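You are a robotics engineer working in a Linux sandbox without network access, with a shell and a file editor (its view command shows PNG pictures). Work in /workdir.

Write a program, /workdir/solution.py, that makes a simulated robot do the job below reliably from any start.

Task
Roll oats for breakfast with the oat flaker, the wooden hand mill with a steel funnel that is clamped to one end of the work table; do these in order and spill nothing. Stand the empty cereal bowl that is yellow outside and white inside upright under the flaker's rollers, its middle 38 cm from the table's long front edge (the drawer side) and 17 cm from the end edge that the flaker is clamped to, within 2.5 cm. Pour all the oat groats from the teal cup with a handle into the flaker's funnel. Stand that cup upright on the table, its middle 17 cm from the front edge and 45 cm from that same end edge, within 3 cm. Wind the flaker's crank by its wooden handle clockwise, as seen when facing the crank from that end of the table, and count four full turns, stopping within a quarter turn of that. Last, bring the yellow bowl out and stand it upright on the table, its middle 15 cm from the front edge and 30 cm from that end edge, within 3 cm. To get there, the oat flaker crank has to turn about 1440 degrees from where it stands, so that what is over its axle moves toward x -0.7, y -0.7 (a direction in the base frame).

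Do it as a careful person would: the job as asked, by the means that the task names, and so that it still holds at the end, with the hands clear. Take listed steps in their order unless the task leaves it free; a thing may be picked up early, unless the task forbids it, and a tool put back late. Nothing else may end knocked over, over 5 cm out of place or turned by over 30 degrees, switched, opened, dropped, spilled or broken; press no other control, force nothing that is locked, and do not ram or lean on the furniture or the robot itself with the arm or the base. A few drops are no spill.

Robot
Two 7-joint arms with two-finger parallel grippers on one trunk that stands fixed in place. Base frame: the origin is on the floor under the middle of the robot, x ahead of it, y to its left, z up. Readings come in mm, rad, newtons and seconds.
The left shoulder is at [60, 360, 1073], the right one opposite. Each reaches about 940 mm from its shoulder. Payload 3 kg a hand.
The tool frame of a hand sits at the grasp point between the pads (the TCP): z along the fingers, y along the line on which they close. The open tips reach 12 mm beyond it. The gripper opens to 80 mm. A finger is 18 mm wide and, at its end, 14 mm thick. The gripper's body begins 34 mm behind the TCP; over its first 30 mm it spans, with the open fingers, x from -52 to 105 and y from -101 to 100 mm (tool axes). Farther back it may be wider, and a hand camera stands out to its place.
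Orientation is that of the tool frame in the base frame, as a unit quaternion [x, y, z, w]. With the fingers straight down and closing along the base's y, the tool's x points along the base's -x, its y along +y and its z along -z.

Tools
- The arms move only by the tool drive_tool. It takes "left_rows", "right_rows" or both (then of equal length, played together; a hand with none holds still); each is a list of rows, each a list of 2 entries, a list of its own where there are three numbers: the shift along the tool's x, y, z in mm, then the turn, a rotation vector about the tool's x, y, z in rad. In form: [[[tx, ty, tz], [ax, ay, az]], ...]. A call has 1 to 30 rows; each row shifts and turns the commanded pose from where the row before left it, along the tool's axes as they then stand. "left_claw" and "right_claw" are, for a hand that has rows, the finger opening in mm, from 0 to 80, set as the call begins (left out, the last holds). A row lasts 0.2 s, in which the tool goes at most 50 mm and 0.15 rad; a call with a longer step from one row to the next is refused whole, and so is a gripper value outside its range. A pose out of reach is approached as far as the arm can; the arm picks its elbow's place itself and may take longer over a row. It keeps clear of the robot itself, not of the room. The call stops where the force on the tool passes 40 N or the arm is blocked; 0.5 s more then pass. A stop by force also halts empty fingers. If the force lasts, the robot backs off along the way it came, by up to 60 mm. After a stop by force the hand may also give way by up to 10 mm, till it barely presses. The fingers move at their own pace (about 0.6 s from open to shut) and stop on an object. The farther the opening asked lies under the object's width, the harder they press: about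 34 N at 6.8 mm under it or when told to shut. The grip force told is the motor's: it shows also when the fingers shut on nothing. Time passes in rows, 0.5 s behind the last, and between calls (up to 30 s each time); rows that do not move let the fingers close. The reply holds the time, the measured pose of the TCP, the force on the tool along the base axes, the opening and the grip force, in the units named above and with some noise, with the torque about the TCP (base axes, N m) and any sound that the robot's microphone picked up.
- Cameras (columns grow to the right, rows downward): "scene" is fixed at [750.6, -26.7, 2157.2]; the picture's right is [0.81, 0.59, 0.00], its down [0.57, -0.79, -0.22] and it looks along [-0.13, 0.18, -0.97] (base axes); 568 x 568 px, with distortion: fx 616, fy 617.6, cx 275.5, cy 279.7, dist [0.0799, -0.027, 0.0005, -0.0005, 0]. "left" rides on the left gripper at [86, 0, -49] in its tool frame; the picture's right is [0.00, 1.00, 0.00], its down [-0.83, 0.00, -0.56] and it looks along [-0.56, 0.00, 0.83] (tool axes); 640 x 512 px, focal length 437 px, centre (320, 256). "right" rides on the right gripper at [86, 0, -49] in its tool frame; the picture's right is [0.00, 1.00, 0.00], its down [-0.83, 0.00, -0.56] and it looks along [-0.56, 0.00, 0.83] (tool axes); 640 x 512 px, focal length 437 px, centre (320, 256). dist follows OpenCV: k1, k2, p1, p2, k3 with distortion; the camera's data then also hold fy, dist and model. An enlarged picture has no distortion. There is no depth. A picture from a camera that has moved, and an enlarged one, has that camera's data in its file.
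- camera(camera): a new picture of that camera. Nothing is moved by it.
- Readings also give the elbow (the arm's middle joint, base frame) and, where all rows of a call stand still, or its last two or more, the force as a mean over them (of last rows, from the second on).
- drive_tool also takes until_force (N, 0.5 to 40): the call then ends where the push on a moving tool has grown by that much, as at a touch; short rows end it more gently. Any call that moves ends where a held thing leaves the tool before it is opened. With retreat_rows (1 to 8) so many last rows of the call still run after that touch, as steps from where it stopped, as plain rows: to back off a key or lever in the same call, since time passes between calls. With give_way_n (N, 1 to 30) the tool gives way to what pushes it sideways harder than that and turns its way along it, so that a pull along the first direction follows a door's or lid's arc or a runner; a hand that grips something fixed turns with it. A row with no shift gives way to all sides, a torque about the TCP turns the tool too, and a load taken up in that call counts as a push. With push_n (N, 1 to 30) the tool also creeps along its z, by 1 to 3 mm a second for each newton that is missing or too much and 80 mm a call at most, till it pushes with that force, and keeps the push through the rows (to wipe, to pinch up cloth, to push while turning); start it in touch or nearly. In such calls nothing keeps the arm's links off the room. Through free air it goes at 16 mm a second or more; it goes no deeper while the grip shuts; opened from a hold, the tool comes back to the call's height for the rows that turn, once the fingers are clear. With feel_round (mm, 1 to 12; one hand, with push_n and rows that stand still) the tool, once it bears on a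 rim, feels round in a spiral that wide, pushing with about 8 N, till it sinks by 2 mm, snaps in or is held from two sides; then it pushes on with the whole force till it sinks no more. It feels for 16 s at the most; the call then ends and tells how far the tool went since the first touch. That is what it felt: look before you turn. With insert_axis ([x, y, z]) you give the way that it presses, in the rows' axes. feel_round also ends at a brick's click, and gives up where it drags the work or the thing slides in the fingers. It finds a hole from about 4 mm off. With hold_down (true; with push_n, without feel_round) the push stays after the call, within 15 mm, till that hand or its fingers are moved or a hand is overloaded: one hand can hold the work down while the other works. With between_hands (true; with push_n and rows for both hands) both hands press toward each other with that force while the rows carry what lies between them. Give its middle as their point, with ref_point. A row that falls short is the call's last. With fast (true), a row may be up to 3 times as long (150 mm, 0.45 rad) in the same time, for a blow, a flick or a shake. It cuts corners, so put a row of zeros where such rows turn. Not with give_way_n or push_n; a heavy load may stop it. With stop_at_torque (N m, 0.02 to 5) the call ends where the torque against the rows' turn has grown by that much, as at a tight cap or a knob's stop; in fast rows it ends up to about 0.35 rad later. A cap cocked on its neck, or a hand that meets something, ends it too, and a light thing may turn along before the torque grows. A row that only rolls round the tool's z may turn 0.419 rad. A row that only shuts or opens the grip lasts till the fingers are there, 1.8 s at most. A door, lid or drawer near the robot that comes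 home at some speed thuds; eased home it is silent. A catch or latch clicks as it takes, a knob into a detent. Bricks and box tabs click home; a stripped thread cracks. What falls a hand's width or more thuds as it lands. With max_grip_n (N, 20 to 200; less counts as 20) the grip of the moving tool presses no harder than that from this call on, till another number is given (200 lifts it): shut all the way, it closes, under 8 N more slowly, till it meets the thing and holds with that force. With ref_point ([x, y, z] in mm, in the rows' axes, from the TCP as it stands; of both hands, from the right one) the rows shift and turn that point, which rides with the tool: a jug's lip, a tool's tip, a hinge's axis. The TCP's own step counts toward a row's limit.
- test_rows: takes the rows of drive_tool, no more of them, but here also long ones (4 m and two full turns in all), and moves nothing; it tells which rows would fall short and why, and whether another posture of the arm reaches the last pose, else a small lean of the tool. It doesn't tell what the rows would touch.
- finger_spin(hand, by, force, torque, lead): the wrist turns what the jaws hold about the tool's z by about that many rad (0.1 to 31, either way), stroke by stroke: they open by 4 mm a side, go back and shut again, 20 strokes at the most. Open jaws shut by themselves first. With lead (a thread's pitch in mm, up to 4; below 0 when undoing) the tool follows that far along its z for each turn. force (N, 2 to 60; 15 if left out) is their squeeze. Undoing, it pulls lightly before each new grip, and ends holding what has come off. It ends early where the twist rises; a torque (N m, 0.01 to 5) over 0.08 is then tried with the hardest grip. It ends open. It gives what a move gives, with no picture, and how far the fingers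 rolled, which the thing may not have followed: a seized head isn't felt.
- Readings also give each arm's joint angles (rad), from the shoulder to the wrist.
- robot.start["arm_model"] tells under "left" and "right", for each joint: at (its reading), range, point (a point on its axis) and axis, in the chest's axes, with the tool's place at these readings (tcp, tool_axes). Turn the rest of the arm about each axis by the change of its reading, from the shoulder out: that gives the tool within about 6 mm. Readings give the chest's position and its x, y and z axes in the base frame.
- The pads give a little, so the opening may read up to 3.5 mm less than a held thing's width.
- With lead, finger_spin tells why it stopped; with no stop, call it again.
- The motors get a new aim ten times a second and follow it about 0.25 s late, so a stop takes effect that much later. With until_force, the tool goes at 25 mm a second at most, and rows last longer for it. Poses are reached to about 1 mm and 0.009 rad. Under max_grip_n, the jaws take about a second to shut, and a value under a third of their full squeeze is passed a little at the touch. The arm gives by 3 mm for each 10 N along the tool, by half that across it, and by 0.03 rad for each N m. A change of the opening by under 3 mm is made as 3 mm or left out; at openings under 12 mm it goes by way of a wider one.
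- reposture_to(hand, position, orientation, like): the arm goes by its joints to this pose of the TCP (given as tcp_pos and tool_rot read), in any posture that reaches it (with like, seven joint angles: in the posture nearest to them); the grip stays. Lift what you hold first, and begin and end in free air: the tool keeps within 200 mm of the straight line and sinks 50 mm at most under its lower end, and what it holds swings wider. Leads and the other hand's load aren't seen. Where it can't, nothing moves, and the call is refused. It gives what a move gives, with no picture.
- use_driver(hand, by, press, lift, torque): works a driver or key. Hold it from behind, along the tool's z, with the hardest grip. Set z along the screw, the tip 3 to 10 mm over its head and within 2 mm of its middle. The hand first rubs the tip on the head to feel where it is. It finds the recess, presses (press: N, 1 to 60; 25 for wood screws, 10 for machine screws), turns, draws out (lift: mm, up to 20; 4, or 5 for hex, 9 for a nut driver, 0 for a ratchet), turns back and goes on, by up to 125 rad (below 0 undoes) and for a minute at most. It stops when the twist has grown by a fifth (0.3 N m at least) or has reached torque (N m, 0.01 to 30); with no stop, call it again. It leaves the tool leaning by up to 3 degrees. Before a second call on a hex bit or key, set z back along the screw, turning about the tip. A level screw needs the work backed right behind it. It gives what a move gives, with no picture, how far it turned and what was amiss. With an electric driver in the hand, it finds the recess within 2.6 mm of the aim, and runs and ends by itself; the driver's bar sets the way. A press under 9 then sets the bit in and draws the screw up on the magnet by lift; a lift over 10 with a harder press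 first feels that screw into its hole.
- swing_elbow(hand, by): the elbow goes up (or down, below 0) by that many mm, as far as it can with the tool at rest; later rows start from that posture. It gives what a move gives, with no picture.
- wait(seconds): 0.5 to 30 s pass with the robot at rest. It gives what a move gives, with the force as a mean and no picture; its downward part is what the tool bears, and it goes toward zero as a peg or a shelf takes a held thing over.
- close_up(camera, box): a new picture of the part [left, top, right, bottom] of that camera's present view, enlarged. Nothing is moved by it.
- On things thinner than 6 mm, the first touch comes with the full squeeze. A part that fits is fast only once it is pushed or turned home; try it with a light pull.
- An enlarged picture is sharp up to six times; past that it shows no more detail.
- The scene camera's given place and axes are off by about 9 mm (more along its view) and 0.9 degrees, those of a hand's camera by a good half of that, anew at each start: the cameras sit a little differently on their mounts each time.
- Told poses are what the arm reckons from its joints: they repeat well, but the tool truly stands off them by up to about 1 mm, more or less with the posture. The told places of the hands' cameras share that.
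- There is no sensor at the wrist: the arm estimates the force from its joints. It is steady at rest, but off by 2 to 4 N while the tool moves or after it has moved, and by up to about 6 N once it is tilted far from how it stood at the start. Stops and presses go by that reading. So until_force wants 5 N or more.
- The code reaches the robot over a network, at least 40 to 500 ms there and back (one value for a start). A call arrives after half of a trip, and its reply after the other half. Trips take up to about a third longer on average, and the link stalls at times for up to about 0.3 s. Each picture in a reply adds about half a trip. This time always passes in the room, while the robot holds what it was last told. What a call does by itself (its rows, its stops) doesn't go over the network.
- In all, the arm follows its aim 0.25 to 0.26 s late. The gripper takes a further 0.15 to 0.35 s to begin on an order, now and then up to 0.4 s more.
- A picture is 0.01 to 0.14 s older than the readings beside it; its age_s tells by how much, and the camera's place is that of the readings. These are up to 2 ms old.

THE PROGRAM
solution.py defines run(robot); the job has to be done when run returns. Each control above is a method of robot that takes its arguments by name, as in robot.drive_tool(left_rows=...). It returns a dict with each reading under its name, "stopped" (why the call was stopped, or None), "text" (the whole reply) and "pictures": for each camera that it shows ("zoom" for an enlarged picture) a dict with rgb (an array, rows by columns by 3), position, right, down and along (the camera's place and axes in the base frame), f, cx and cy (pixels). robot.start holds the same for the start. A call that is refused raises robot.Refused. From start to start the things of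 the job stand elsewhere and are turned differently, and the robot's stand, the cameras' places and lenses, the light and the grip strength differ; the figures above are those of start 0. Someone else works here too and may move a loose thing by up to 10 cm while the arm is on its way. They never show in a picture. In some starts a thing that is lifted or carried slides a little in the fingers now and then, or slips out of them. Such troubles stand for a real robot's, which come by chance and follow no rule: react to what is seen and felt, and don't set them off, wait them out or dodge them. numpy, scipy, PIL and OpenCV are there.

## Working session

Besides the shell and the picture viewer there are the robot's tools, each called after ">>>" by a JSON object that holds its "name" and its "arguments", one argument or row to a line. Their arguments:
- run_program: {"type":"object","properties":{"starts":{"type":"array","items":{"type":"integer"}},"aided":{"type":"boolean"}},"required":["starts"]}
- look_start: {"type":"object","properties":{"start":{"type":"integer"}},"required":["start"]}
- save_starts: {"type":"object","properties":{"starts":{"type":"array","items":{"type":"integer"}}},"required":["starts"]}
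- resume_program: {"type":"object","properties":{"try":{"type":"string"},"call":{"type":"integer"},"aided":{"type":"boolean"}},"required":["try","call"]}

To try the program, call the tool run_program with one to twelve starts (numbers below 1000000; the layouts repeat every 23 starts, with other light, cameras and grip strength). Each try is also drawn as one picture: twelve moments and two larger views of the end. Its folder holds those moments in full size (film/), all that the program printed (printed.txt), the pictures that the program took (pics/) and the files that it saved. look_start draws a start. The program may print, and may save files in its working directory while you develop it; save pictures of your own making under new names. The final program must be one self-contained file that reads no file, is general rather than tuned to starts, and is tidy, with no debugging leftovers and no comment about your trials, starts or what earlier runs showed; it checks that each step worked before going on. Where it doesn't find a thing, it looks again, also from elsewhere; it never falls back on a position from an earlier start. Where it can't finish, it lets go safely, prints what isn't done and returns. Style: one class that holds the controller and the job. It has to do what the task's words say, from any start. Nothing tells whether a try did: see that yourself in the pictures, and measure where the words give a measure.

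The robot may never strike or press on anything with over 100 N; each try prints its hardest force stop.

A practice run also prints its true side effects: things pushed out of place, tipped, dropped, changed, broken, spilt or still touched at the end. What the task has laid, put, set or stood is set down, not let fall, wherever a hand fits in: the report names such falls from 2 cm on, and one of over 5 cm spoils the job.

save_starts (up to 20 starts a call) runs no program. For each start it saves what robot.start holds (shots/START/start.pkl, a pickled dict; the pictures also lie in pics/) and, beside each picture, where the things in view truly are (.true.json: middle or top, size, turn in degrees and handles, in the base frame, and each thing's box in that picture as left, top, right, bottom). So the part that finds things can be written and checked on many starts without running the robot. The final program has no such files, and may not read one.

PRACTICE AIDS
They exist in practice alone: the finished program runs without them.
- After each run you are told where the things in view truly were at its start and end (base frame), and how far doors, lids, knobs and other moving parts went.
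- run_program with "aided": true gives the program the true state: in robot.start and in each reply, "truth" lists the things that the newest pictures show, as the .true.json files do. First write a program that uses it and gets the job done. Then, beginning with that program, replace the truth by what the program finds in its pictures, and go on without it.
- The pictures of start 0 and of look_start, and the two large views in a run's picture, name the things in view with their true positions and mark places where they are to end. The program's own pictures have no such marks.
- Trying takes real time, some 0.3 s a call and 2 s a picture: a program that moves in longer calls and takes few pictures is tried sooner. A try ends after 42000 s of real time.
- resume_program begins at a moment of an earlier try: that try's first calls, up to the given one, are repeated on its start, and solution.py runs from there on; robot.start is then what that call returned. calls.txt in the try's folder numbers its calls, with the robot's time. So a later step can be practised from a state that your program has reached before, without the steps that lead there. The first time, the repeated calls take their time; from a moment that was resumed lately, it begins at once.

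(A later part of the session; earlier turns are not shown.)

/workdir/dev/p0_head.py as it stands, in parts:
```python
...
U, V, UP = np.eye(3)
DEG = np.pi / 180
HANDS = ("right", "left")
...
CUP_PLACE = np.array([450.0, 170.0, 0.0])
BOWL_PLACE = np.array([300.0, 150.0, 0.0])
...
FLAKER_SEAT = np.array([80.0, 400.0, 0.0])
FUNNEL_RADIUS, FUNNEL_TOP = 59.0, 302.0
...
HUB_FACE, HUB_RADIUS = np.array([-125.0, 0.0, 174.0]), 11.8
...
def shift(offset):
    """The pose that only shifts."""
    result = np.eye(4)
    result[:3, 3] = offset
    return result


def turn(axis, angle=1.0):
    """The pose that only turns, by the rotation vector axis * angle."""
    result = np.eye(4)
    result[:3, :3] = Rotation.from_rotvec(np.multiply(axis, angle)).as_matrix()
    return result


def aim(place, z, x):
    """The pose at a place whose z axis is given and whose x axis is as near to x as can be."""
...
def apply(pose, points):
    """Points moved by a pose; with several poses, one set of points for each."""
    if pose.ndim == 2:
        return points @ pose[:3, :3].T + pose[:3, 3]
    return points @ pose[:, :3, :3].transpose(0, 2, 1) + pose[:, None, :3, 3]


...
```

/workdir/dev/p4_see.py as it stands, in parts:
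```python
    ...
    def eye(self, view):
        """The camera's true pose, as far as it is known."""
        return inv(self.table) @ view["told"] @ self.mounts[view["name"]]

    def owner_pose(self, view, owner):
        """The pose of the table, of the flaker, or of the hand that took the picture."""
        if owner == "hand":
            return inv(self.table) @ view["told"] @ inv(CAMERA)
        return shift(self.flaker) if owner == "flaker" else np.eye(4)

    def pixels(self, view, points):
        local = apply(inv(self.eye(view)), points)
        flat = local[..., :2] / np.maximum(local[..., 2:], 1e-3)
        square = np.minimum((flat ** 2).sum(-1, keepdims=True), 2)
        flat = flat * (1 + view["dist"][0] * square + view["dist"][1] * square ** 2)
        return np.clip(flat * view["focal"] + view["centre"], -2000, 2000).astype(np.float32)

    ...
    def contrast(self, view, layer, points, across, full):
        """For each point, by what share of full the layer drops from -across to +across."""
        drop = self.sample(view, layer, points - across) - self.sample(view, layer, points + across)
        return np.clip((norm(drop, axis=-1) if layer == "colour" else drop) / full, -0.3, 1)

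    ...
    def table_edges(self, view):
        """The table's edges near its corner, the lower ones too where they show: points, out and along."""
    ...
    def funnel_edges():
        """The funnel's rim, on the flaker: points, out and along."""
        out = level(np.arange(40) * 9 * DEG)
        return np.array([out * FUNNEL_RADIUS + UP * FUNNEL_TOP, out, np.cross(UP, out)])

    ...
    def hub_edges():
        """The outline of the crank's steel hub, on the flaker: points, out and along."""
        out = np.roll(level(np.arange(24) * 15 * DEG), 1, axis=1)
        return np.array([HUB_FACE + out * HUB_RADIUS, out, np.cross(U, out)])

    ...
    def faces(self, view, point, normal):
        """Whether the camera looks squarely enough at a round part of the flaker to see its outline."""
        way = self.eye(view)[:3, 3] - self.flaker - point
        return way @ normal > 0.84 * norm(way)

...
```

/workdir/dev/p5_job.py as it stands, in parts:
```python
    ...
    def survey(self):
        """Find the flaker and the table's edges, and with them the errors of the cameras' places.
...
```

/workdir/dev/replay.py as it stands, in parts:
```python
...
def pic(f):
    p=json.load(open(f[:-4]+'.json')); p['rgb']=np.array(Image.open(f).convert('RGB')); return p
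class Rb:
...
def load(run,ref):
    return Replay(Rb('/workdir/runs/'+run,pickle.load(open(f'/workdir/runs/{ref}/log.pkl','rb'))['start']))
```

```bash
cd /workdir && cat dev/rsurvey.py; ls runs | cut -d_ -f1 | uniq -c | tr '\n' ' '; echo; ls runs/*/log.pkl | wc -l; cat > /tmp/r4.py <<'EOF'
exec(open('/workdir/dev/replay.py').read())
def draw(o,v,c,im):
    pts=o.table_edges(v)[0]
    for x,y in o.pixels(v,pts): cv2.circle(im,(int((x+.5)*2),int((y+.5)*2)),2,c,-1)
rows=[]
for run,ref,k in(('042_start3019','043_start3019',2),('042_start3023','043_start3023',0)):
    rng=np.random.default_rng(k)
    o=load(run,ref); o.talk=False; c=[]
    if k: o.set_fingers=lambda h,w,o=o:o.state.__setitem__(h+'_width',round(w-(0.3 if h=='right' else 0)+rng.normal(0,.15),1))
    adj=o.adjust
    def adjust(views):
        r=adj(views); c.append((r,o.table,o.flaker,dict(o.mounts),list(views))); 
        if len(c)==4: raise StopIteration
        return r
    o.adjust=adjust
    try: o.survey()
    except (StopIteration,RuntimeError): pass
    views=c[0][4]; bad=max(c,key=lambda x:x[0]); ims=[]
    for v in (views[0],views[4]):
        im=cv2.resize(v['rgb'],None,fx=2,fy=2,interpolation=cv2.INTER_CUBIC)
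        for cand,col in((c[0],(0,0,255)),(bad,(255,0,0))):
            _,o.table,o.flaker,o.mounts,_=cand; draw(o,v,col,im)
        ims.append(im[:820,200:1200])
    rows.append(np.hstack(ims))
Image.fromarray(np.vstack(rows)).save('/tmp/m.png')
EOF
OMP_NUM_THREADS=1 python /tmp/r4.py
```

```text
# offline replay of the survey with extra camera errors: rsurvey.py SIGMA REPEATS runs...
exec(open('/workdir/dev/rl.py').read())
class Rep(OatRoller):
    def view(s,name,picture=None):
        i=s.queue[name].pop(0); sn=s.R.snaps[i]; s.state=dict(sn['self']['state'])
        p=dict(sn['picture']); rgb=np.array(Image.open(sn['file']).convert('RGB')); D=s.D[name]
        if name=='scene':
            T=aim(p['position'],np.array(p['along']),np.array(p['right']))@D
            p.update(position=T[:3,3],right=T[:3,0],along=T[:3,2])
        else:
            K=np.array([[p['f'],0,p['cx']-.5],[0,p['f'],p['cy']-.5],[0,0,1]])
            rgb=cv2.warpPerspective(rgb,K@D[:3,:3]@inv(K),rgb.shape[1::-1],flags=cv2.INTER_CUBIC,borderMode=cv2.BORDER_REPLICATE)
        g,b,n=s.P[name]
        if b>0.2: rgb=cv2.GaussianBlur(rgb,(0,0),b)
        rgb=np.clip(rgb*g+s.rng.normal(0,n,rgb.shape),0,255)
        return super().view(name,dict(p,rgb=rgb))
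    def set_fingers(s,*a): pass
    def rest(s,*a): pass
    def look_at(s,hand,*a): return [s.view(hand)]
    def glances(s,t): return iter(())
    def adjust(s,v):
        r=super().adjust(v); s.q.append(r); return r
def one(R,sig,seed,photo=0):
    r=Rb(); r.start=dict(R.start,pictures={'scene':None}); o=Rep(r); o.R=R; o.q=[]; rng=o.rng=np.random.default_rng(seed)
    o.queue={n:[i for i,s in enumerate(R.snaps) if s['name']==n] for n in o.mounts}
    o.D={n:(shift(rng.normal(0,sig,3)*[5,5,10])@turn(rng.normal(0,sig*.52*DEG,3)) if n=='scene' else turn(rng.normal(0,sig*.31*DEG,3))) for n in o.mounts}
    o.P={n:(np.exp(rng.normal(0,.2*photo)+rng.normal(0,.05*photo,3)),abs(rng.normal(0,.8*photo)),abs(rng.normal(0,4*photo))) for n in o.mounts}
    try: o.survey(); ok=True
    except (RuntimeError,IndexError) as e: ok=False
    E=inv(R.T)@o.table
    err=max(norm(apply(E,p)-p) for p in (BOWL_PLACE,CUP_PLACE,FLAKER_SEAT))
    return o,ok,err,E
if __name__=='__main__':
    sig,rep=float(sys.argv[1]),int(sys.argv[2]); photo=float(os.environ.get('PH',0)); rows=[]
    for pat in sys.argv[3:]:
      for d in sorted(glob.glob('/workdir/runs/'+pat+'*')):
        R=Run(d); st=int(d.split('start')[-1])
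        for k in range(rep):
            o,ok,err,E=one(R,sig,st*100+k,photo); rows.append((ok,err,min(o.q,default=0)))
            if not ok or err>6 or o.q[-1]<0.65 or max(o.q[:-1])<.62: print(d[-13:],k,ok,'err %.1f'%err,'head %.1f'%(heading(E[:,0])/DEG),np.round(o.q,2).tolist(),{' '.join(a):b[0] for a,b in getattr(o,'fits',{}).items() if b[0]<.7},flush=True)
    rows=np.array(rows,float); print('n',len(rows),'ok',rows[:,0].sum(),'err>6',((rows[:,1]>6)&(rows[:,0]>0)).sum(),'median err %.1f'%np.median(rows[:,1]))
      1 003       1 004       1 005       1 006       1 007       8 008       2 009      12 010       1 011      12 012      12 013       1 014      12 015      12 016       2 017      12 018       1 019       1 020      12 021      12 022       1 023       1 024       1 025      12 026       1 027      12 028      12 037      12 038       1 039       1 040      12 041      12 042       2 043 
141
```

View /tmp/m.png

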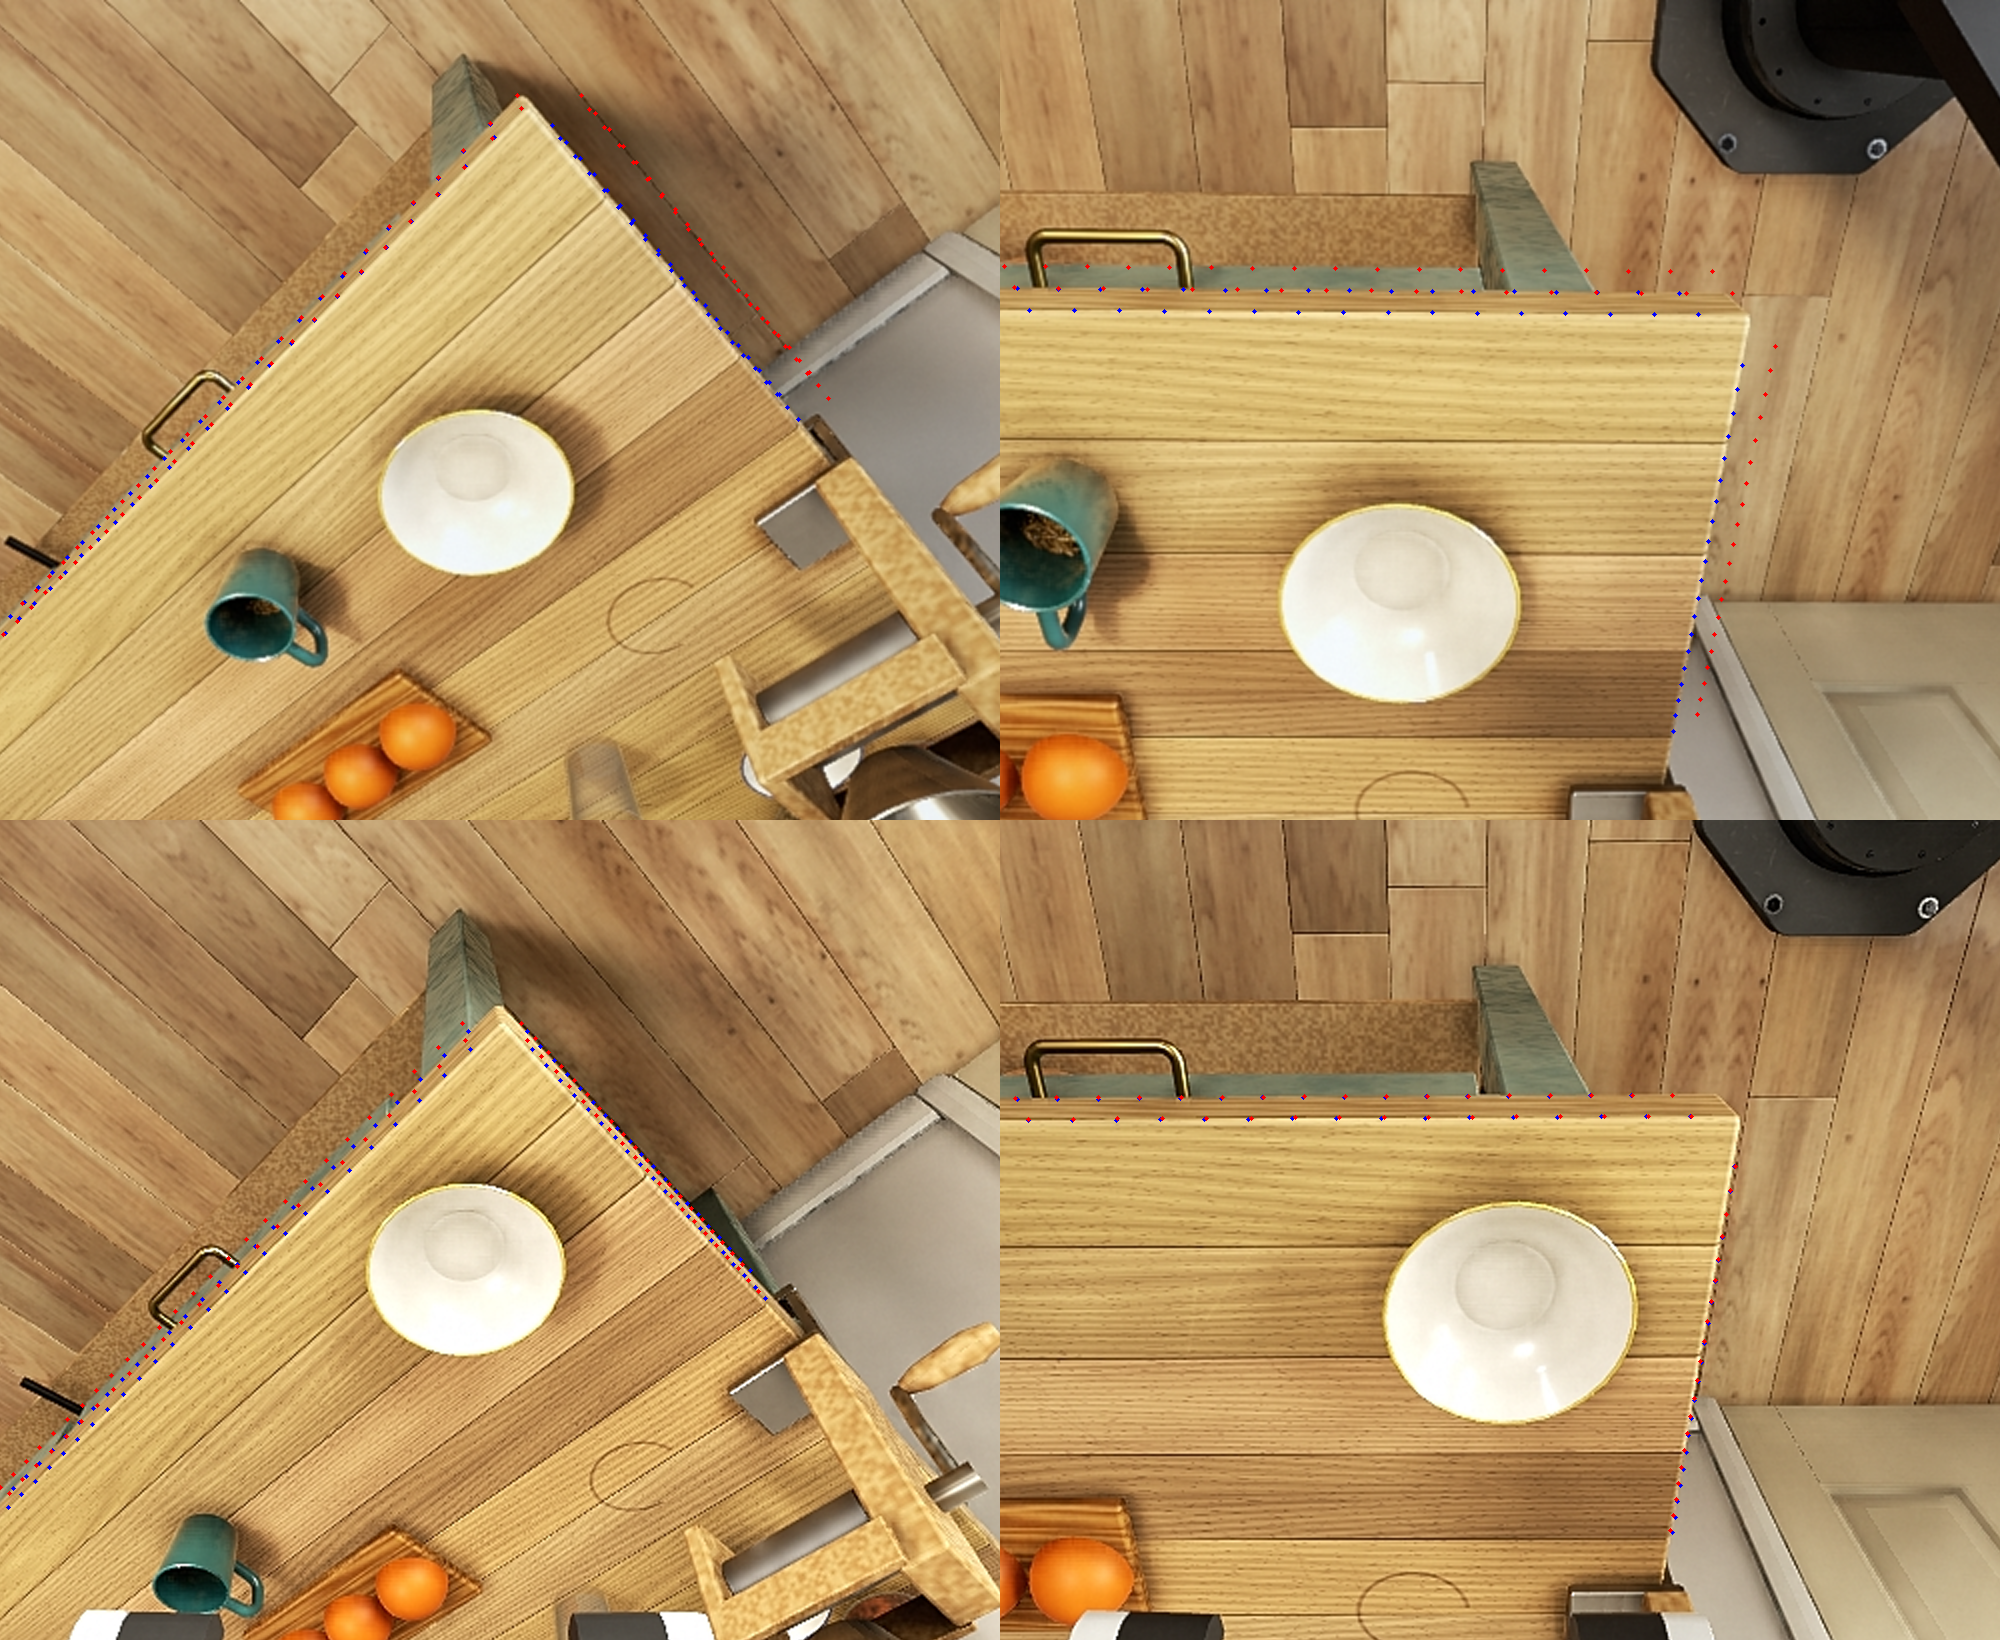

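```bash
cd /workdir && cat dev/truth.py; python - <<'EOF'
import glob,os,collections
c=collections.Counter()
for d in sorted(glob.glob('runs/*')):
    fs=sorted(f for f in glob.glob(d+'/pics/*.png') if '/000_' not in f)
    s=''.join(os.path.basename(f).split('_')[1][0].upper() for f in fs[:10])
    c[(d[5:8],s)]+=1
print(c)
EOF
```

```text
import json,pickle,numpy as np
u=np.array([1,-1,0])/2**.5; v=np.array([1,1,0])/2**.5; B=np.column_stack([u,v,[0,0,1]])
def load(s):
    T={}
    for c in ['scene','left','right']:
        for t in json.load(open(f'/workdir/shots/{s}/pics/000_{c}.true.json'))['things']: T.setdefault(t['name'],t)
    c=np.array(T['work table']['top'])-950*u-400*v
    a=np.radians(T['groat scoop']['yaw']); 
    cup=np.array(T['groat scoop']['centre'])+23.5*np.array([np.cos(a),np.sin(a),0]); cup[2]=900
    bowl=np.array(T['cereal bowl']['centre']); bowl[2]=900
    return pickle.load(open(f'/workdir/shots/{s}/start.pkl','rb')),dict(corner=c,cup=cup,bowl=bowl,hopper=np.array(T['oat flaker hopper']['centre']),T=T)
Counter({('010', 'RRLLLSRLSR'): 12, ('012', 'RRLLLSRLSR'): 12, ('013', 'RRLLLSRLSR'): 12, ('015', 'RRLLLSRLSR'): 12, ('016', 'RRLLLSRLSR'): 12, ('018', 'RRLLLSRLSR'): 12, ('021', 'RRLLLSRLSR'): 12, ('022', 'RRLLLSRLSR'): 12, ('026', 'RRLLLSRLSR'): 12, ('028', 'RRRLLLLSRL'): 12, ('037', 'RRRLLLLSRL'): 12, ('038', 'RRRLLLLSRL'): 12, ('041', 'RRRLLLLSRL'): 12, ('042', 'RRRLLLLSRL'): 12, ('008', 'RRLLLSRLSR'): 8, ('017', 'RRLLLSRLSR'): 2, ('043', 'RRRLLLLSRL'): 2, ('003', 'LLLLZRZZ'): 1, ('004', 'ZZZRLLLLSL'): 1, ('005', ''): 1, ('006', 'RRRRRSRRRR'): 1, ('007', 'LSRLSRSRSR'): 1, ('009', 'RRLLLSRLSL'): 1, ('009', 'RRLLLSRLSR'): 1, ('011', 'RRLLLSRLRR'): 1, ('014', 'RRLLLSRLSR'): 1, ('019', 'SSSSSSSSSS'): 1, ('020', 'S'): 1, ('023', ''): 1, ('024', 'R'):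 1, ('025', 'RRR'): 1, ('027', 'RRLLLSRLSR'): 1, ('039', 'SSRRSRRSSR'): 1, ('040', 'SSRRSRRSSR'): 1})
```

```bash
cd /workdir && cat > dev/cands.py <<'EOF'
# collects the table fits of saved surveys (with extra camera errors) and their edge strengths
exec(open('/workdir/dev/replay.py').read())
import truth as TR
START=pickle.load(open('/workdir/runs/043_start3019/log.pkl','rb'))['start']
def source(d):
    fs=sorted(f for f in glob.glob(d+'/pics/*.png') if '/000_' not in f)
    s=''.join(os.path.basename(f).split('_')[1][0].upper() for f in fs[:10])
    if s=='RRRLLLLSRL': return list(zip(fs[:10],(20,40,40,20,40,40,40,0,40,40)))
    if s[:8]=='RRLLLSRL' and os.path.exists(d+'/log.pkl'):
        sn=[x for i,x in enumerate(pickle.load(open(d+'/log.pkl','rb'))['snaps']) if not x.get('given',i in(0,3,6))]
        w=[x['self']['state'].get(x['name']+'_width',0) for x in sn[:8]]
        if [x['name'][0].upper() for x in sn[:8]]==list(s[:8]): return [(fs[i],w[i]) for i in (0,1,1,2,3,3,4,5,6,7)]
class Rep(OatRoller):
    def view(s,name,picture=None):
        if picture is None:
            f,w=s.src.pop(0); assert name in f
            if name in HANDS: s.state[name+'_width']=w+s.rng.normal(0,.15)
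            picture=pic(f)
        p=dict(picture); rgb=p['rgb']; D=s.D[name]
        if name=='scene':
            T=aim(p['position'],np.array(p['along']),np.array(p['right']))@D
            p.update(position=T[:3,3],right=T[:3,0],along=T[:3,2])
        elif not np.allclose(D,np.eye(4)):
            K=np.array([[p['f'],0,p['cx']-.5],[0,p['f'],p['cy']-.5],[0,0,1]])
            rgb=cv2.warpPerspective(rgb,K@D[:3,:3]@inv(K),rgb.shape[1::-1],flags=cv2.INTER_CUBIC,borderMode=cv2.BORDER_REPLICATE)
        g,b,n=s.P[name]
        if b>0.2: rgb=cv2.GaussianBlur(rgb,(0,0),b)
        rgb=np.clip(rgb*g+s.rng.normal(0,n,rgb.shape),0,255)
        v=super().view(name,dict(p,rgb=rgb)); v['rgb']=rgb.astype(np.uint8); return v
    def set_fingers(s,*a): pass
    def rest(s,*a): pass
    def look_at(s,hand,*a): return [s.view(hand)]
    def glances(s,t): return iter(())
    def err(s):
        E=inv(s.T)@s.table
        return max([norm(apply(E,p)-p) for p in (BOWL_PLACE,CUP_PLACE)]+[norm(apply(E,s.flaker)-FLAKER_SEAT)])
    def adjust(s,views):
        r=super().adjust(views); G=[]
        for i,v in enumerate(views):
            for owner,layer,edges,ok in (('table','colour',s.table_edges(v),True),('flaker','grey',s.funnel_edges(),s.faces(v,FUNNEL_TOP*UP,UP)),('hub','grey',s.hub_edges(),s.faces(v,HUB_FACE,-U))):
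                if ok:
                    P=s.owner_pose(v,'table' if owner=='table' else 'flaker')
                    G.append((i,v['name'],owner,{w:s.contrast(v,layer,apply(P,edges[0]),edges[1]*w,2.0).astype(np.float16)*2 for w in(1.5,2,3,4,6)}))
        s.c.append(dict(fit=r,n=len(views),err=s.err(),table=s.table,flaker=s.flaker,G=G,mounts={k:np.r_[m[:3,3],Rotation.from_matrix(m[:3,:3]).as_rotvec()/DEG] for k,m in s.mounts.items()}))
        return r
def one(d,sig,photo,seed,cls=Rep):
    src=source(d)
    if not src: return
    st=int(d.split('start')[-1]); r=Rb(d,START); o=cls(r); o.src=src; o.c=[]; rng=o.rng=np.random.default_rng(st*100+seed)
    o.T=shift(TR.load(st%23)[1]['corner'])@turn(UP,-45*DEG)
    o.D={n:(shift(rng.normal(0,sig,3)*[5,5,10])@turn(rng.normal(0,sig*.52*DEG,3)) if n=='scene' else turn(rng.normal(0,sig*.31*DEG,3))) for n in o.mounts}
    o.P={n:(np.exp(rng.normal(0,.2*photo)+rng.normal(0,.05*photo,3)),abs(rng.normal(0,.8*photo)),abs(rng.normal(0,4*photo))) for n in o.mounts}
    try: o.survey(); o.ok=True
    except (RuntimeError,IndexError): o.ok=False
    return o
if __name__=='__main__':
    part,sig,photo,seed,out=int(sys.argv[1]),float(sys.argv[2]),float(sys.argv[3]),int(sys.argv[4]),sys.argv[5]; rows=[]
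    for d in sorted(glob.glob('/workdir/runs/0*'))[::-1][part::2]:
        o=one(d,sig,photo,seed)
        if o:
            rows.append(dict(run=os.path.basename(d),ok=o.ok,c=o.c)); print(rows[-1]['run'],o.ok,['%.2f/%.1f'%(c['fit'],c['err']) for c in o.c],flush=True)
            pickle.dump(rows,open(f'{out}{part}.pkl','wb'))
EOF
export OMP_NUM_THREADS=1; mkdir -p /tmp/c; (python dev/cands.py 0 0 0 0 /tmp/c/a > /tmp/c/a0.txt 2>&1; python dev/cands.py 0 1 1 1 /tmp/c/b > /tmp/c/b0.txt 2>&1) & (python dev/cands.py 1 0 0 0 /tmp/c/a > /tmp/c/a1.txt 2>&1; python dev/cands.py 1 1 1 1 /tmp/c/b > /tmp/c/b1.txt 2>&1) & sleep 420; wc -l /tmp/c/*.txt; cat /tmp/c/a0.txt
```

```text
   70 /tmp/c/a0.txt
   67 /tmp/c/a1.txt
  137 total
043_start3023 True ['0.79/3.0', '0.79/3.0', '0.79/8.7', '0.71/11.4', '0.79/3.2']
042_start3023 False ['0.77/3.2', '0.77/3.1', '0.81/9.0', '0.74/10.0', '0.65/9.5']
042_start3021 True ['0.90/3.2', '0.90/3.1', '0.90/3.2', '0.57/22.4', '0.89/2.8']
042_start3019 True ['0.78/4.0', '0.79/3.9', '0.78/4.0', '0.83/3.1', '0.79/3.0']
042_start3017 True ['0.81/2.0', '0.81/2.0', '0.81/2.0', '0.68/9.5', '0.82/2.0']
042_start3015 True ['0.82/4.3', '0.84/4.5', '0.85/4.4', '0.59/30.1', '0.89/3.6']
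042_start3013 True ['0.90/5.3', '0.90/5.3', '0.55/24.1', '0.72/9.3', '0.77/4.8']
041_start3011 True ['0.85/3.7', '0.85/3.7', '0.85/3.7', '0.43/11.5', '0.88/3.1']
041_start3009 True ['0.83/3.7', '0.82/3.7', '0.59/16.5', '0.79/3.8', '0.82/2.8']
041_start3007 True ['0.88/3.4', '0.85/3.3', '0.90/3.4', '0.86/3.4', '0.85/2.4']
041_start3005 True ['0.88/2.0', '0.80/2.3', '0.78/2.4', '0.64/10.8', '0.81/1.4']
041_start3003 True ['0.77/2.3', '0.73/2.1', '0.73/2.2', '0.56/9.0', '0.80/1.7']
041_start3001 True ['0.86/4.1', '0.86/4.1', '0.86/4.1', '0.69/5.4', '0.85/4.2']
038_start38 True ['0.78/3.9', '0.81/3.9', '0.78/4.0', '0.58/11.9', '0.83/4.1']
038_start30 True ['0.87/4.5', '0.88/4.5', '0.86/4.5', '0.66/6.3', '0.83/3.8']
038_start2131 True ['0.80/3.0', '0.80/3.0', '0.80/3.0', '0.80/3.0', '0.86/2.9']
038_start2064 True ['0.84/3.9', '0.83/4.0', '0.84/4.0', '0.83/3.7', '0.84/3.9']
038_start2049 True ['0.77/1.9', '0.77/1.9', '0.77/1.9', '0.49/22.3', '0.84/2.6']
038_start2012 True ['0.88/5.1', '0.88/5.2', '0.86/5.2', '0.89/5.1', '0.92/5.6']
037_start216 True ['0.82/3.5', '0.82/3.5', '0.82/3.5', '0.61/8.6', '0.80/2.6']
037_start2149 True ['0.93/4.3', '0.92/4.2', '0.92/4.2', '0.54/17.3', '0.80/4.2']
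037_start2128 True ['0.81/5.1', '0.83/5.3', '0.86/5.2', '0.59/7.3', '0.80/4.2']
037_start2111 True ['0.90/2.2', '0.90/2.2', '0.90/2.2', '0.51/24.5', '0.88/2.7']
037_start2064 True ['0.84/4.0', '0.83/3.9', '0.82/3.9', '0.59/4.2', '0.84/3.9']
037_start2021 True ['0.90/4.3', '0.90/4.3', '0.90/4.3', '0.56/21.2', '0.84/4.0']
028_start216 True ['0.82/3.7', '0.84/3.6', '0.84/3.6', '0.86/3.5', '0.79/3.1']
028_start1010 True ['0.83/3.2', '0.84/3.2', '0.87/2.8', '0.53/22.5', '0.89/3.2']
028_start1008 True ['0.87/2.1', '0.87/2.1', '0.87/2.1', '0.61/21.2', '0.87/1.9']
028_start1006 True ['0.71/3.4', '0.76/3.4', '0.71/3.4', '0.67/6.6', '0.71/3.3']
028_start1004 True ['0.89/3.6', '0.84/3.6', '0.87/3.7', '0.56/10.5', '0.87/3.1']
028_start1002 True ['0.89/2.7', '0.90/2.6', '0.90/2.6', '0.60/5.1', '0.90/2.3']
027_start216 True ['0.84/3.5', '0.84/3.7', '0.86/3.7', '0.84/3.5', '0.82/2.9']
022_start23 True ['0.78/2.8', '0.78/2.8', '0.76/3.6', '0.62/12.5', '0.80/2.5']
022_start175 True ['0.75/2.0', '0.75/2.0', '0.75/2.0', '0.56/18.6', '0.80/2.0']
022_start173 True ['0.85/3.9', '0.93/3.9', '0.80/4.2', '0.78/2.7', '0.84/4.9']
022_start170 True ['0.79/3.3', '0.79/3.3', '0.79/3.3', '0.50/10.3', '0.89/3.0']
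022_start167 True ['0.93/2.1', '0.93/2.1', '0.92/2.1', '0.59/22.2', '0.90/2.1']
022_start157 True ['0.78/3.2', '0.78/3.1', '0.78/3.2', '0.58/28.1', '0.77/2.9']
021_start199 True ['0.86/3.2', '0.84/3.3', '0.84/3.2', '0.79/3.3', '0.80/2.1']
021_start165 True ['0.88/2.0', '0.87/1.9', '0.88/2.0', '0.62/22.8', '0.81/2.5']
021_start161 True ['0.88/2.2', '0.86/2.1', '0.74/3.5', '0.84/2.1', '0.86/2.2']
021_start158 True ['0.79/3.5', '0.85/3.4', '0.79/3.5', '0.68/11.4', '0.86/3.8']
021_start156 True ['0.96/3.1', '0.96/3.1', '0.94/3.1', '0.68/13.6', '0.95/3.2']
021_start130 True ['0.73/2.1', '0.73/2.1', '0.73/2.0', '0.73/2.0', '0.91/1.4']
018_start153 True ['0.90/2.3', '0.90/2.4', '0.90/2.3', '0.56/4.2', '0.81/2.1']
018_start135 True ['0.82/5.4', '0.75/3.7', '0.82/5.4', '0.67/10.1', '0.87/5.5']
018_start130 True ['0.76/2.5', '0.76/2.5', '0.75/2.5', '0.75/2.6', '0.89/1.8']
018_start120 True ['0.85/2.6', '0.88/2.6', '0.80/2.4', '0.85/2.6', '0.82/2.8']
018_start118 True ['0.82/3.5', '0.56/10.9', '0.83/3.5', '0.85/3.5', '0.87/2.7']
018_start115 True ['0.81/1.5', '0.81/2.5', '0.81/1.4', '0.72/5.7', '0.84/1.8']
017_start130 True ['0.73/2.2', '0.71/2.2', '0.71/2.2', '0.73/2.2', '0.89/1.5']
015_start72 True ['0.78/3.3', '0.78/3.4', '0.77/3.3', '0.50/8.6', '0.79/3.6']
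015_start68 True ['0.87/3.3', '0.86/3.2', '0.84/3.1', '0.58/11.4', '0.85/3.4']
015_start60 True ['0.81/3.1', '0.81/3.0', '0.81/3.0', '0.61/17.3', '0.84/3.5']
015_start55 True ['0.81/4.2', '0.81/4.3', '0.81/4.3', '0.81/4.3', '0.84/3.3']
015_start49 True ['0.79/2.5', '0.78/2.4', '0.78/2.4', '0.41/23.9', '0.82/2.1']
015_start47 True ['0.79/3.0', '0.77/3.0', '0.77/3.0', '0.62/5.9', '0.77/2.6']
014_start1 True ['0.86/2.1', '0.88/2.0', '0.85/2.1', '0.65/8.5', '0.87/1.9']
013_start33 True ['0.94/1.9', '0.86/5.8', '0.93/1.9', '0.62/10.4', '0.83/1.9']
013_start31 True ['0.91/2.0', '0.91/2.0', '0.91/2.1', '0.60/38.9', '0.88/2.1']
013_start29 True ['0.86/3.8', '0.85/3.7', '0.85/3.8', '0.55/13.8', '0.86/3.9']
013_start27 True ['0.83/2.0', '0.84/2.1', '0.82/2.0', '0.64/16.8', '0.83/1.9']
013_start25 True ['0.81/2.2', '0.78/2.3', '0.79/2.1', '0.74/2.5', '0.79/2.2']
013_start23 True ['0.79/2.8', '0.77/2.8', '0.76/3.6', '0.61/14.2', '0.81/2.4']
012_start7 True ['0.88/2.9', '0.88/2.9', '0.88/2.9', '0.84/2.9', '0.84/2.5']
012_start21 True ['0.84/2.6', '0.84/2.6', '0.89/2.6', '0.61/8.2', '0.87/3.6']
012_start19 True ['0.91/2.7', '0.91/2.8', '0.92/2.8', '0.77/2.5', '0.89/2.8']
012_start17 True ['0.83/3.0', '0.83/3.0', '0.85/3.1', '0.51/22.1', '0.83/2.5']
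012_start15 True ['0.80/1.5', '0.80/1.4', '0.78/1.4', '0.69/6.3', '0.80/0.8']
012_start12 True ['0.79/2.5', '0.81/2.5', '0.80/2.5', '0.56/16.0', '0.86/2.3']
```

```bash
cd /workdir && sleep 570; wc -l /tmp/c/*.txt
```

```text
   81 /tmp/c/a0.txt
   80 /tmp/c/a1.txt
   81 /tmp/c/b0.txt
   80 /tmp/c/b1.txt
  322 total
```

```bash
cd /workdir && sleep 120; cat > /tmp/an.py <<'EOF'
import pickle,glob,sys,numpy as np
from numpy.linalg import norm
np.set_printoptions(suppress=True,precision=2,linewidth=220)
def strength(c,w,full,owners=('table','flaker','hub')):
    return sum(np.nansum(np.clip(g[w].astype(float)/(full if o=='table' else .25),-.3,1)) for i,n,o,g in c['G'] if o in owners)
def mean_strength(c,w,full):
    return np.nanmean(np.concatenate([np.clip(g[w].astype(float)/(full if o=='table' else .25),-.3,1) for i,n,o,g in c['G']]))
crit={'old':lambda c:c['fit']}
for w in(1.5,2,3,4,6):
    for full in(.2,.35,.6):
        crit[f'sum w{w} f{full}']=lambda c,w=w,full=full:strength(c,w,full)
crit['table w2 .35']=lambda c:strength(c,2,.35,('table',))
crit['table w3 .35']=lambda c:strength(c,3,.35,('table',))
crit['mean w2 .35']=lambda c:mean_strength(c,2,.35)
for s in sys.argv[1:]:
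    rows=sum((pickle.load(open(f,'rb')) for f in glob.glob(f'/tmp/c/{s}?.pkl')),[])
    rows=[r for r in rows if sum(c['n']==5 for c in r['c'])>=4]
    print(s,len(rows))
    for name,f in crit.items():
        bad=[];margins=[]
        for r in rows:
            C=r['c'][:4]
            # consensus: the candidate nearest to the others among those with a small table error
            dist=lambda a,b:max(max(norm(a['mounts'][k][3:]-b['mounts'][k][3:]) for k in('left','right'))/.6,abs(a['err']-b['err'])/3)
            least=min(c['err'] for c in C); ok=[c for c in C if c['err']<least+3]
            ref=min(ok,key=lambda a:sum(min(dist(a,b),1) for b in C))
            good=[dist(c,ref)<1 for c in C]; sc=np.array([f(c) for c in C])
            if not good[sc.argmax()]: bad.append(r['run'].replace('start',''))
            if not all(good): margins.append(sc[good].max()/sc[~np.array(good)].max())
        print(f'{name:16s}',len(bad),np.percentile(margins,[0,2,10,50]),bad[:7])
EOF
python /tmp/an.py a b; wc -l /tmp/c/*.txt
```

```text
a 161
old              6 [0.95 0.96 1.08 1.41] ['013_30', '010_15', '008_2', '042_3023', '042_3019', '009_2']
sum w1.5 f0.2    1 [0.79 1.04 1.13 1.37] ['022_174']
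sum w1.5 f0.35   1 [0.76 1.06 1.18 1.48] ['022_174']
sum w1.5 f0.6    1 [0.77 1.06 1.18 1.54] ['022_174']
sum w2 f0.2      1 [0.82 1.03 1.11 1.31] ['022_174']
sum w2 f0.35     1 [0.78 1.05 1.16 1.42] ['022_174']
sum w2 f0.6      1 [0.77 1.06 1.17 1.48] ['022_174']
sum w3 f0.2      1 [0.85 1.02 1.08 1.22] ['022_174']
sum w3 f0.35     1 [0.81 1.03 1.13 1.33] ['022_174']
sum w3 f0.6      1 [0.78 1.04 1.14 1.38] ['022_174']
sum w4 f0.2      1 [0.87 1.02 1.05 1.16] ['022_174']
sum w4 f0.35     1 [0.83 1.03 1.08 1.23] ['022_174']
sum w4 f0.6      1 [0.8  1.03 1.1  1.26] ['022_174']
sum w6 f0.2      4 [0.88 1.   1.01 1.09] ['022_174', '042_3023', '037_2128', '008_4']
sum w6 f0.35     4 [0.84 0.99 1.02 1.11] ['022_174', '043_3023', '042_3023', '037_2128']
sum w6 f0.6      7 [0.81 0.98 1.03 1.12] ['022_174', '022_166', '010_4', '043_3023', '042_3023', '037_2128', '008_4']
table w2 .35     1 [0.73 1.08 1.2  1.57] ['022_174']
table w3 .35     1 [0.77 1.04 1.16 1.44] ['022_174']
mean w2 .35      1 [0.78 1.05 1.16 1.41] ['022_174']
b 160
old              4 [0.9  0.98 1.06 1.36] ['037_2153', '028_1005', '021_164', '015_69']
sum w1.5 f0.2    3 [0.88 0.99 1.1  1.25] ['037_2153', '022_174', '022_133']
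sum w1.5 f0.35   3 [0.87 0.99 1.12 1.33] ['037_2153', '022_174', '022_133']
sum w1.5 f0.6    3 [0.87 1.   1.11 1.34] ['037_2153', '022_174', '022_133']
sum w2 f0.2      3 [0.9  1.   1.08 1.21] ['037_2153', '022_174', '022_133']
sum w2 f0.35     3 [0.87 1.   1.1  1.28] ['037_2153', '022_174', '022_133']
sum w2 f0.6      3 [0.9  1.01 1.1  1.32] ['037_2153', '022_174', '022_133']
sum w3 f0.2      4 [0.94 1.   1.06 1.17] ['043_3023', '042_3023', '037_2153', '022_133']
sum w3 f0.35     2 [0.89 1.01 1.08 1.22] ['037_2153', '022_133']
sum w3 f0.6      2 [0.91 1.01 1.08 1.25] ['037_2153', '022_133']
sum w4 f0.2      3 [0.94 0.99 1.04 1.11] ['037_2153', '022_133', '013_28']
sum w4 f0.35     3 [0.91 1.   1.06 1.17] ['037_2153', '022_133', '013_28']
sum w4 f0.6      3 [0.92 0.99 1.06 1.2 ] ['037_2153', '022_133', '013_28']
sum w6 f0.2      6 [0.93 0.98 1.01 1.07] ['043_3023', '013_33', '022_133', '013_28', '012_22', '008_0']
sum w6 f0.35     8 [0.92 0.98 1.03 1.1 ] ['043_3023', '042_3023', '013_33', '008_22', '037_2153', '022_133', '013_28']
sum w6 f0.6      8 [0.92 0.97 1.02 1.11] ['043_3023', '042_3023', '013_33', '008_22', '037_2153', '022_133', '013_28']
table w2 .35     3 [0.83 1.01 1.12 1.38] ['037_2153', '022_174', '022_133']
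table w3 .35     2 [0.86 1.02 1.1  1.28] ['037_2153', '022_133']
mean w2 .35      3 [0.87 1.   1.1  1.28] ['037_2153', '022_174', '022_133']
   81 /tmp/c/a0.txt
   80 /tmp/c/a1.txt
   81 /tmp/c/b0.txt
   80 /tmp/c/b1.txt
  322 total
```

```bash
cd /workdir && cat > /tmp/an2.py <<'EOF'
exec(open('/tmp/an.py').read().split('for s in sys.argv')[0])
for s,names in(('a',['022_174','013_30','010_15','008_2','009_2','042_3019','042_3023']),('b',['037_2153','022_174','022_133'])):
    rows=sum((pickle.load(open(f,'rb')) for f in glob.glob(f'/tmp/c/{s}?.pkl')),[])
    for r in rows:
        if r['run'].replace('start','') in names:
            print(s,r['run'],r['ok'])
            for c in r['c']:
                per={n:np.nanmean(np.concatenate([np.clip(g[2].astype(float)/.35,-.3,1) for i,m,o,g in c['G'] if m==n and o=='table'])) for n in('scene','right','left')}
                print('   fit %.2f err %.1f str %.0f'%(c['fit'],c['err'],strength(c,2,.35,('table',))),np.array(list(per.values())),'R',c['mounts']['right'][3:],'L',c['mounts']['left'][3:])
for s in 'ab':
    rows=sum((pickle.load(open(f,'rb')) for f in glob.glob(f'/tmp/c/{s}?.pkl')),[])
    print(s,'not ok',[(r['run'],len(r['c']),r['c'] and round(r['c'][-1]['fit'],2),r['c'] and round(r['c'][-1]['err'],1)) for r in rows if not r['ok']])
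    print('  final err>6',[(r['run'],round(r['c'][-1]['err'],1)) for r in rows if r['ok'] and r['c'][-1]['err']>6])
EOF
python /tmp/an2.py
```

```text
a 022_start174 False
   fit 0.44 err 5.8 str 222 [0.74 0.93 0.96] R [1.13 0.04 0.33] L [ 0.25  0.04 -0.05]
   fit 0.50 err 5.6 str 223 [0.75 0.93 0.96] R [1.14 0.03 0.37] L [ 0.26  0.03 -0.01]
   fit 0.46 err 5.8 str 221 [0.71 0.93 0.96] R [1.13 0.04 0.34] L [ 0.26  0.04 -0.04]
   fit 0.52 err 1.4 str 162 [0.73 0.48 0.97] R [0.13 0.01 0.14] L [ 0.41 -0.15  0.16]
   fit 0.44 err 5.8 str 258 [0.77 0.93 0.88] R [1.14 0.05 0.33] L [0.2  0.03 0.06]
a 013_start30 False
   fit 0.56 err 4.2 str 198 [0.86 0.91 0.97] R [0.95 0.45 0.12] L [-0.33  0.1  -0.09]
   fit 0.56 err 5.2 str 154 [0.88 0.57 0.95] R [ 0.45 -0.14 -0.59] L [-0.36 -0.37 -0.32]
   fit 0.56 err 4.1 str 198 [0.86 0.92 0.97] R [0.95 0.46 0.18] L [-0.34  0.11 -0.09]
   fit 0.58 err 4.2 str 134 [0.87 0.44 0.96] R [-0.39  0.43 -0.06] L [-0.21  0.1   0.01]
   fit 0.58 err 3.6 str 233 [0.86 0.91 0.89] R [0.98 0.46 0.25] L [-0.41  0.08  0.06]
a 010_start15 True
   fit 0.62 err 1.6 str 199 [0.97 0.94 0.84] R [-0.06  0.15 -0.29] L [ 0.41 -0.48  0.14]
   fit 0.62 err 1.6 str 199 [0.97 0.94 0.85] R [-0.06  0.15 -0.29] L [ 0.41 -0.48  0.13]
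   fit 0.63 err 1.6 str 199 [0.97 0.94 0.85] R [-0.06  0.15 -0.3 ] L [ 0.4  -0.48  0.13]
   fit 0.66 err 10.3 str 143 [0.96 0.53 0.66] R [-0.02 -0.51  0.22] L [ 0.24 -0.4   0.11]
   fit 0.75 err 1.4 str 233 [0.97 0.94 0.84] R [-0.08  0.15 -0.26] L [ 0.32 -0.49  0.22]
a 008_start2 True
   fit 0.77 err 2.3 str 234 [0.67 0.85 0.87] R [-0.28  0.14  0.03] L [ 0.42 -0.37 -0.06]
   fit 0.77 err 2.3 str 234 [0.67 0.85 0.87] R [-0.28  0.14  0.04] L [ 0.42 -0.37 -0.06]
   fit 0.76 err 2.2 str 235 [0.67 0.86 0.87] R [-0.28  0.08  0.04] L [ 0.41 -0.39 -0.08]
   fit 0.81 err 3.2 str 186 [0.68 0.73 0.54] R [-0.22  0.5   0.08] L [-0.65 -0.08 -0.34]
   fit 0.84 err 2.0 str 273 [0.67 0.85 0.88] R [-0.28  0.14  0.02] L [ 0.38 -0.4  -0.03]
a 042_start3023 False
   fit 0.77 err 3.2 str 263 [0.91 0.86 0.98] R [-0.35 -0.13 -0.07] L [ 0.31  0.25 -0.18]
   fit 0.77 err 3.1 str 262 [0.91 0.86 0.98] R [-0.34 -0.14 -0.06] L [ 0.31  0.25 -0.17]
   fit 0.81 err 9.0 str 245 [0.92 0.81 0.86] R [-0.25  0.82  0.25] L [-0.58 -0.46 -0.36]
   fit 0.74 err 10.0 str 216 [0.93 0.64 0.82] R [-0.28  0.83 -0.2 ] L [-0.54 -0.45 -0.11]
   fit 0.65 err 9.5 str 239 [0.93 0.7  0.65] R [0.09 0.1  0.12] L [-0.56 -0.43 -0.06]
a 042_start3019 True
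   fit 0.78 err 4.0 str 274 [0.82 0.89 0.88] R [ 0.14  0.66 -0.32] L [-0.44  0.36  0.05]
   fit 0.79 err 3.9 str 274 [0.82 0.89 0.88] R [ 0.15  0.66 -0.31] L [-0.43  0.36  0.07]
   fit 0.78 err 4.0 str 274 [0.81 0.89 0.88] R [ 0.14  0.66 -0.31] L [-0.44  0.36  0.06]
   fit 0.83 err 3.1 str 222 [0.83 0.62 0.8 ] R [-1.27 -0.96 -0.33] L [-0.27  0.42  0.38]
   fit 0.79 err 3.0 str 261 [0.83 0.63 0.8 ] R [-1.39 -0.98 -0.47] L [-0.37  0.39  0.26]
a 009_start2 True
   fit 0.77 err 2.4 str 234 [0.66 0.86 0.86] R [-0.28  0.14  0.06] L [ 0.43 -0.37 -0.06]
   fit 0.77 err 2.4 str 235 [0.67 0.86 0.86] R [-0.28  0.14  0.06] L [ 0.43 -0.37 -0.06]
   fit 0.76 err 2.3 str 235 [0.67 0.86 0.86] R [-0.28  0.09  0.07] L [ 0.41 -0.38 -0.07]
   fit 0.79 err 3.7 str 185 [0.68 0.71 0.56] R [-0.25  0.59  0.09] L [-0.59 -0.17 -0.22]
   fit 0.85 err 2.0 str 273 [0.67 0.85 0.86] R [-0.27  0.13  0.07] L [ 0.39 -0.4  -0.03]
b 037_start2153 True
   fit 0.49 err 25.6 str 135 [0.45 0.38 0.48] R [ 0.23 -0.48  0.27] L [-0.57 -0.87  0.59]
   fit 0.66 err 7.1 str 210 [0.77 0.54 0.78] R [-0.56  0.64  0.29] L [-0.27  0.67 -0.16]
   fit 0.52 err 42.0 str 127 [0.34 0.4  0.46] R [ 0.1  -0.31  0.28] L [ 0.17 -0.53  0.37]
   fit 0.74 err 6.1 str 232 [0.77 0.8  0.64] R [-0.21  0.9  -0.2 ] L [-0.62 -0.11  0.07]
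   fit 0.81 err 3.7 str 278 [0.79 0.89 0.8 ] R [-0.83  0.9  -0.29] L [-0.33  0.67  0.26]
b 022_start174 False
   fit 0.48 err 5.2 str 201 [0.68 0.91 0.75] R [ 1.19 -0.28  0.28] L [-0.42  0.37 -0.05]
   fit 0.46 err 5.3 str 194 [0.53 0.92 0.75] R [ 1.19 -0.27  0.25] L [-0.42  0.38 -0.04]
   fit 0.48 err 6.6 str 146 [0.74 0.51 0.7 ] R [0.84 0.03 0.41] L [ 0.18 -0.07 -0.05]
   fit 0.44 err 5.4 str 204 [0.45 0.93 0.92] R [ 1.29 -0.24 -0.03] L [ 0.24  0.68 -0.15]
   fit 0.48 err 4.6 str 247 [0.74 0.93 0.81] R [ 1.32 -0.25  0.15] L [ 0.16  0.67 -0.01]
b 022_start133 True
   fit 0.76 err 6.3 str 197 [0.51 0.58 0.78] R [-0.34  0.26  0.26] L [0.16 0.03 0.35]
   fit 0.77 err 3.6 str 237 [0.54 0.81 0.82] R [-0.87  0.73 -0.  ] L [ 0.43 -0.11  0.41]
   fit 0.58 err 18.3 str 126 [0.47 0.4  0.5 ] R [ 0.04  0.67 -0.19] L [ 0.18 -0.52  0.59]
   fit 0.78 err 6.5 str 197 [0.51 0.59 0.78] R [-0.34  0.26  0.27] L [0.15 0.04 0.36]
   fit 0.83 err 3.4 str 271 [0.55 0.81 0.78] R [-0.9   0.73 -0.1 ] L [ 0.36 -0.14  0.45]
a not ok [('022_start174', 5, np.float64(0.44), np.float64(5.8)), ('018_start133', 5, np.float64(0.63), np.float64(5.9)), ('013_start30', 5, np.float64(0.58), np.float64(3.6)), ('013_start28', 5, np.float64(0.62), np.float64(2.5)), ('042_start3023', 5, np.float64(0.65), np.float64(9.5))]
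  final err>6 [('022_start133', np.float64(6.8))]
b not ok [('041_start3011', 5, np.float64(0.68), np.float64(3.2)), ('041_start3009', 0, [], []), ('015_start68', 5, np.float64(0.65), np.float64(3.4)), ('012_start15', 5, np.float64(0.65), np.float64(0.6)), ('008_start15', 5, np.float64(0.6), np.float64(1.3)), ('022_start174', 5, np.float64(0.48), np.float64(4.6)), ('022_start168', 5, np.float64(0.62), np.float64(2.3)), ('018_start116', 5, np.float64(0.68), np.float64(2.9)), ('013_start30', 5, np.float64(0.62), np.float64(4.0)), ('013_start28', 5, np.float64(0.56), np.float64(5.9)), ('010_start15', 5, np.float64(0.68), np.float64(1.5))]
  final err>6 [('012_start18', np.float64(6.1))]
```

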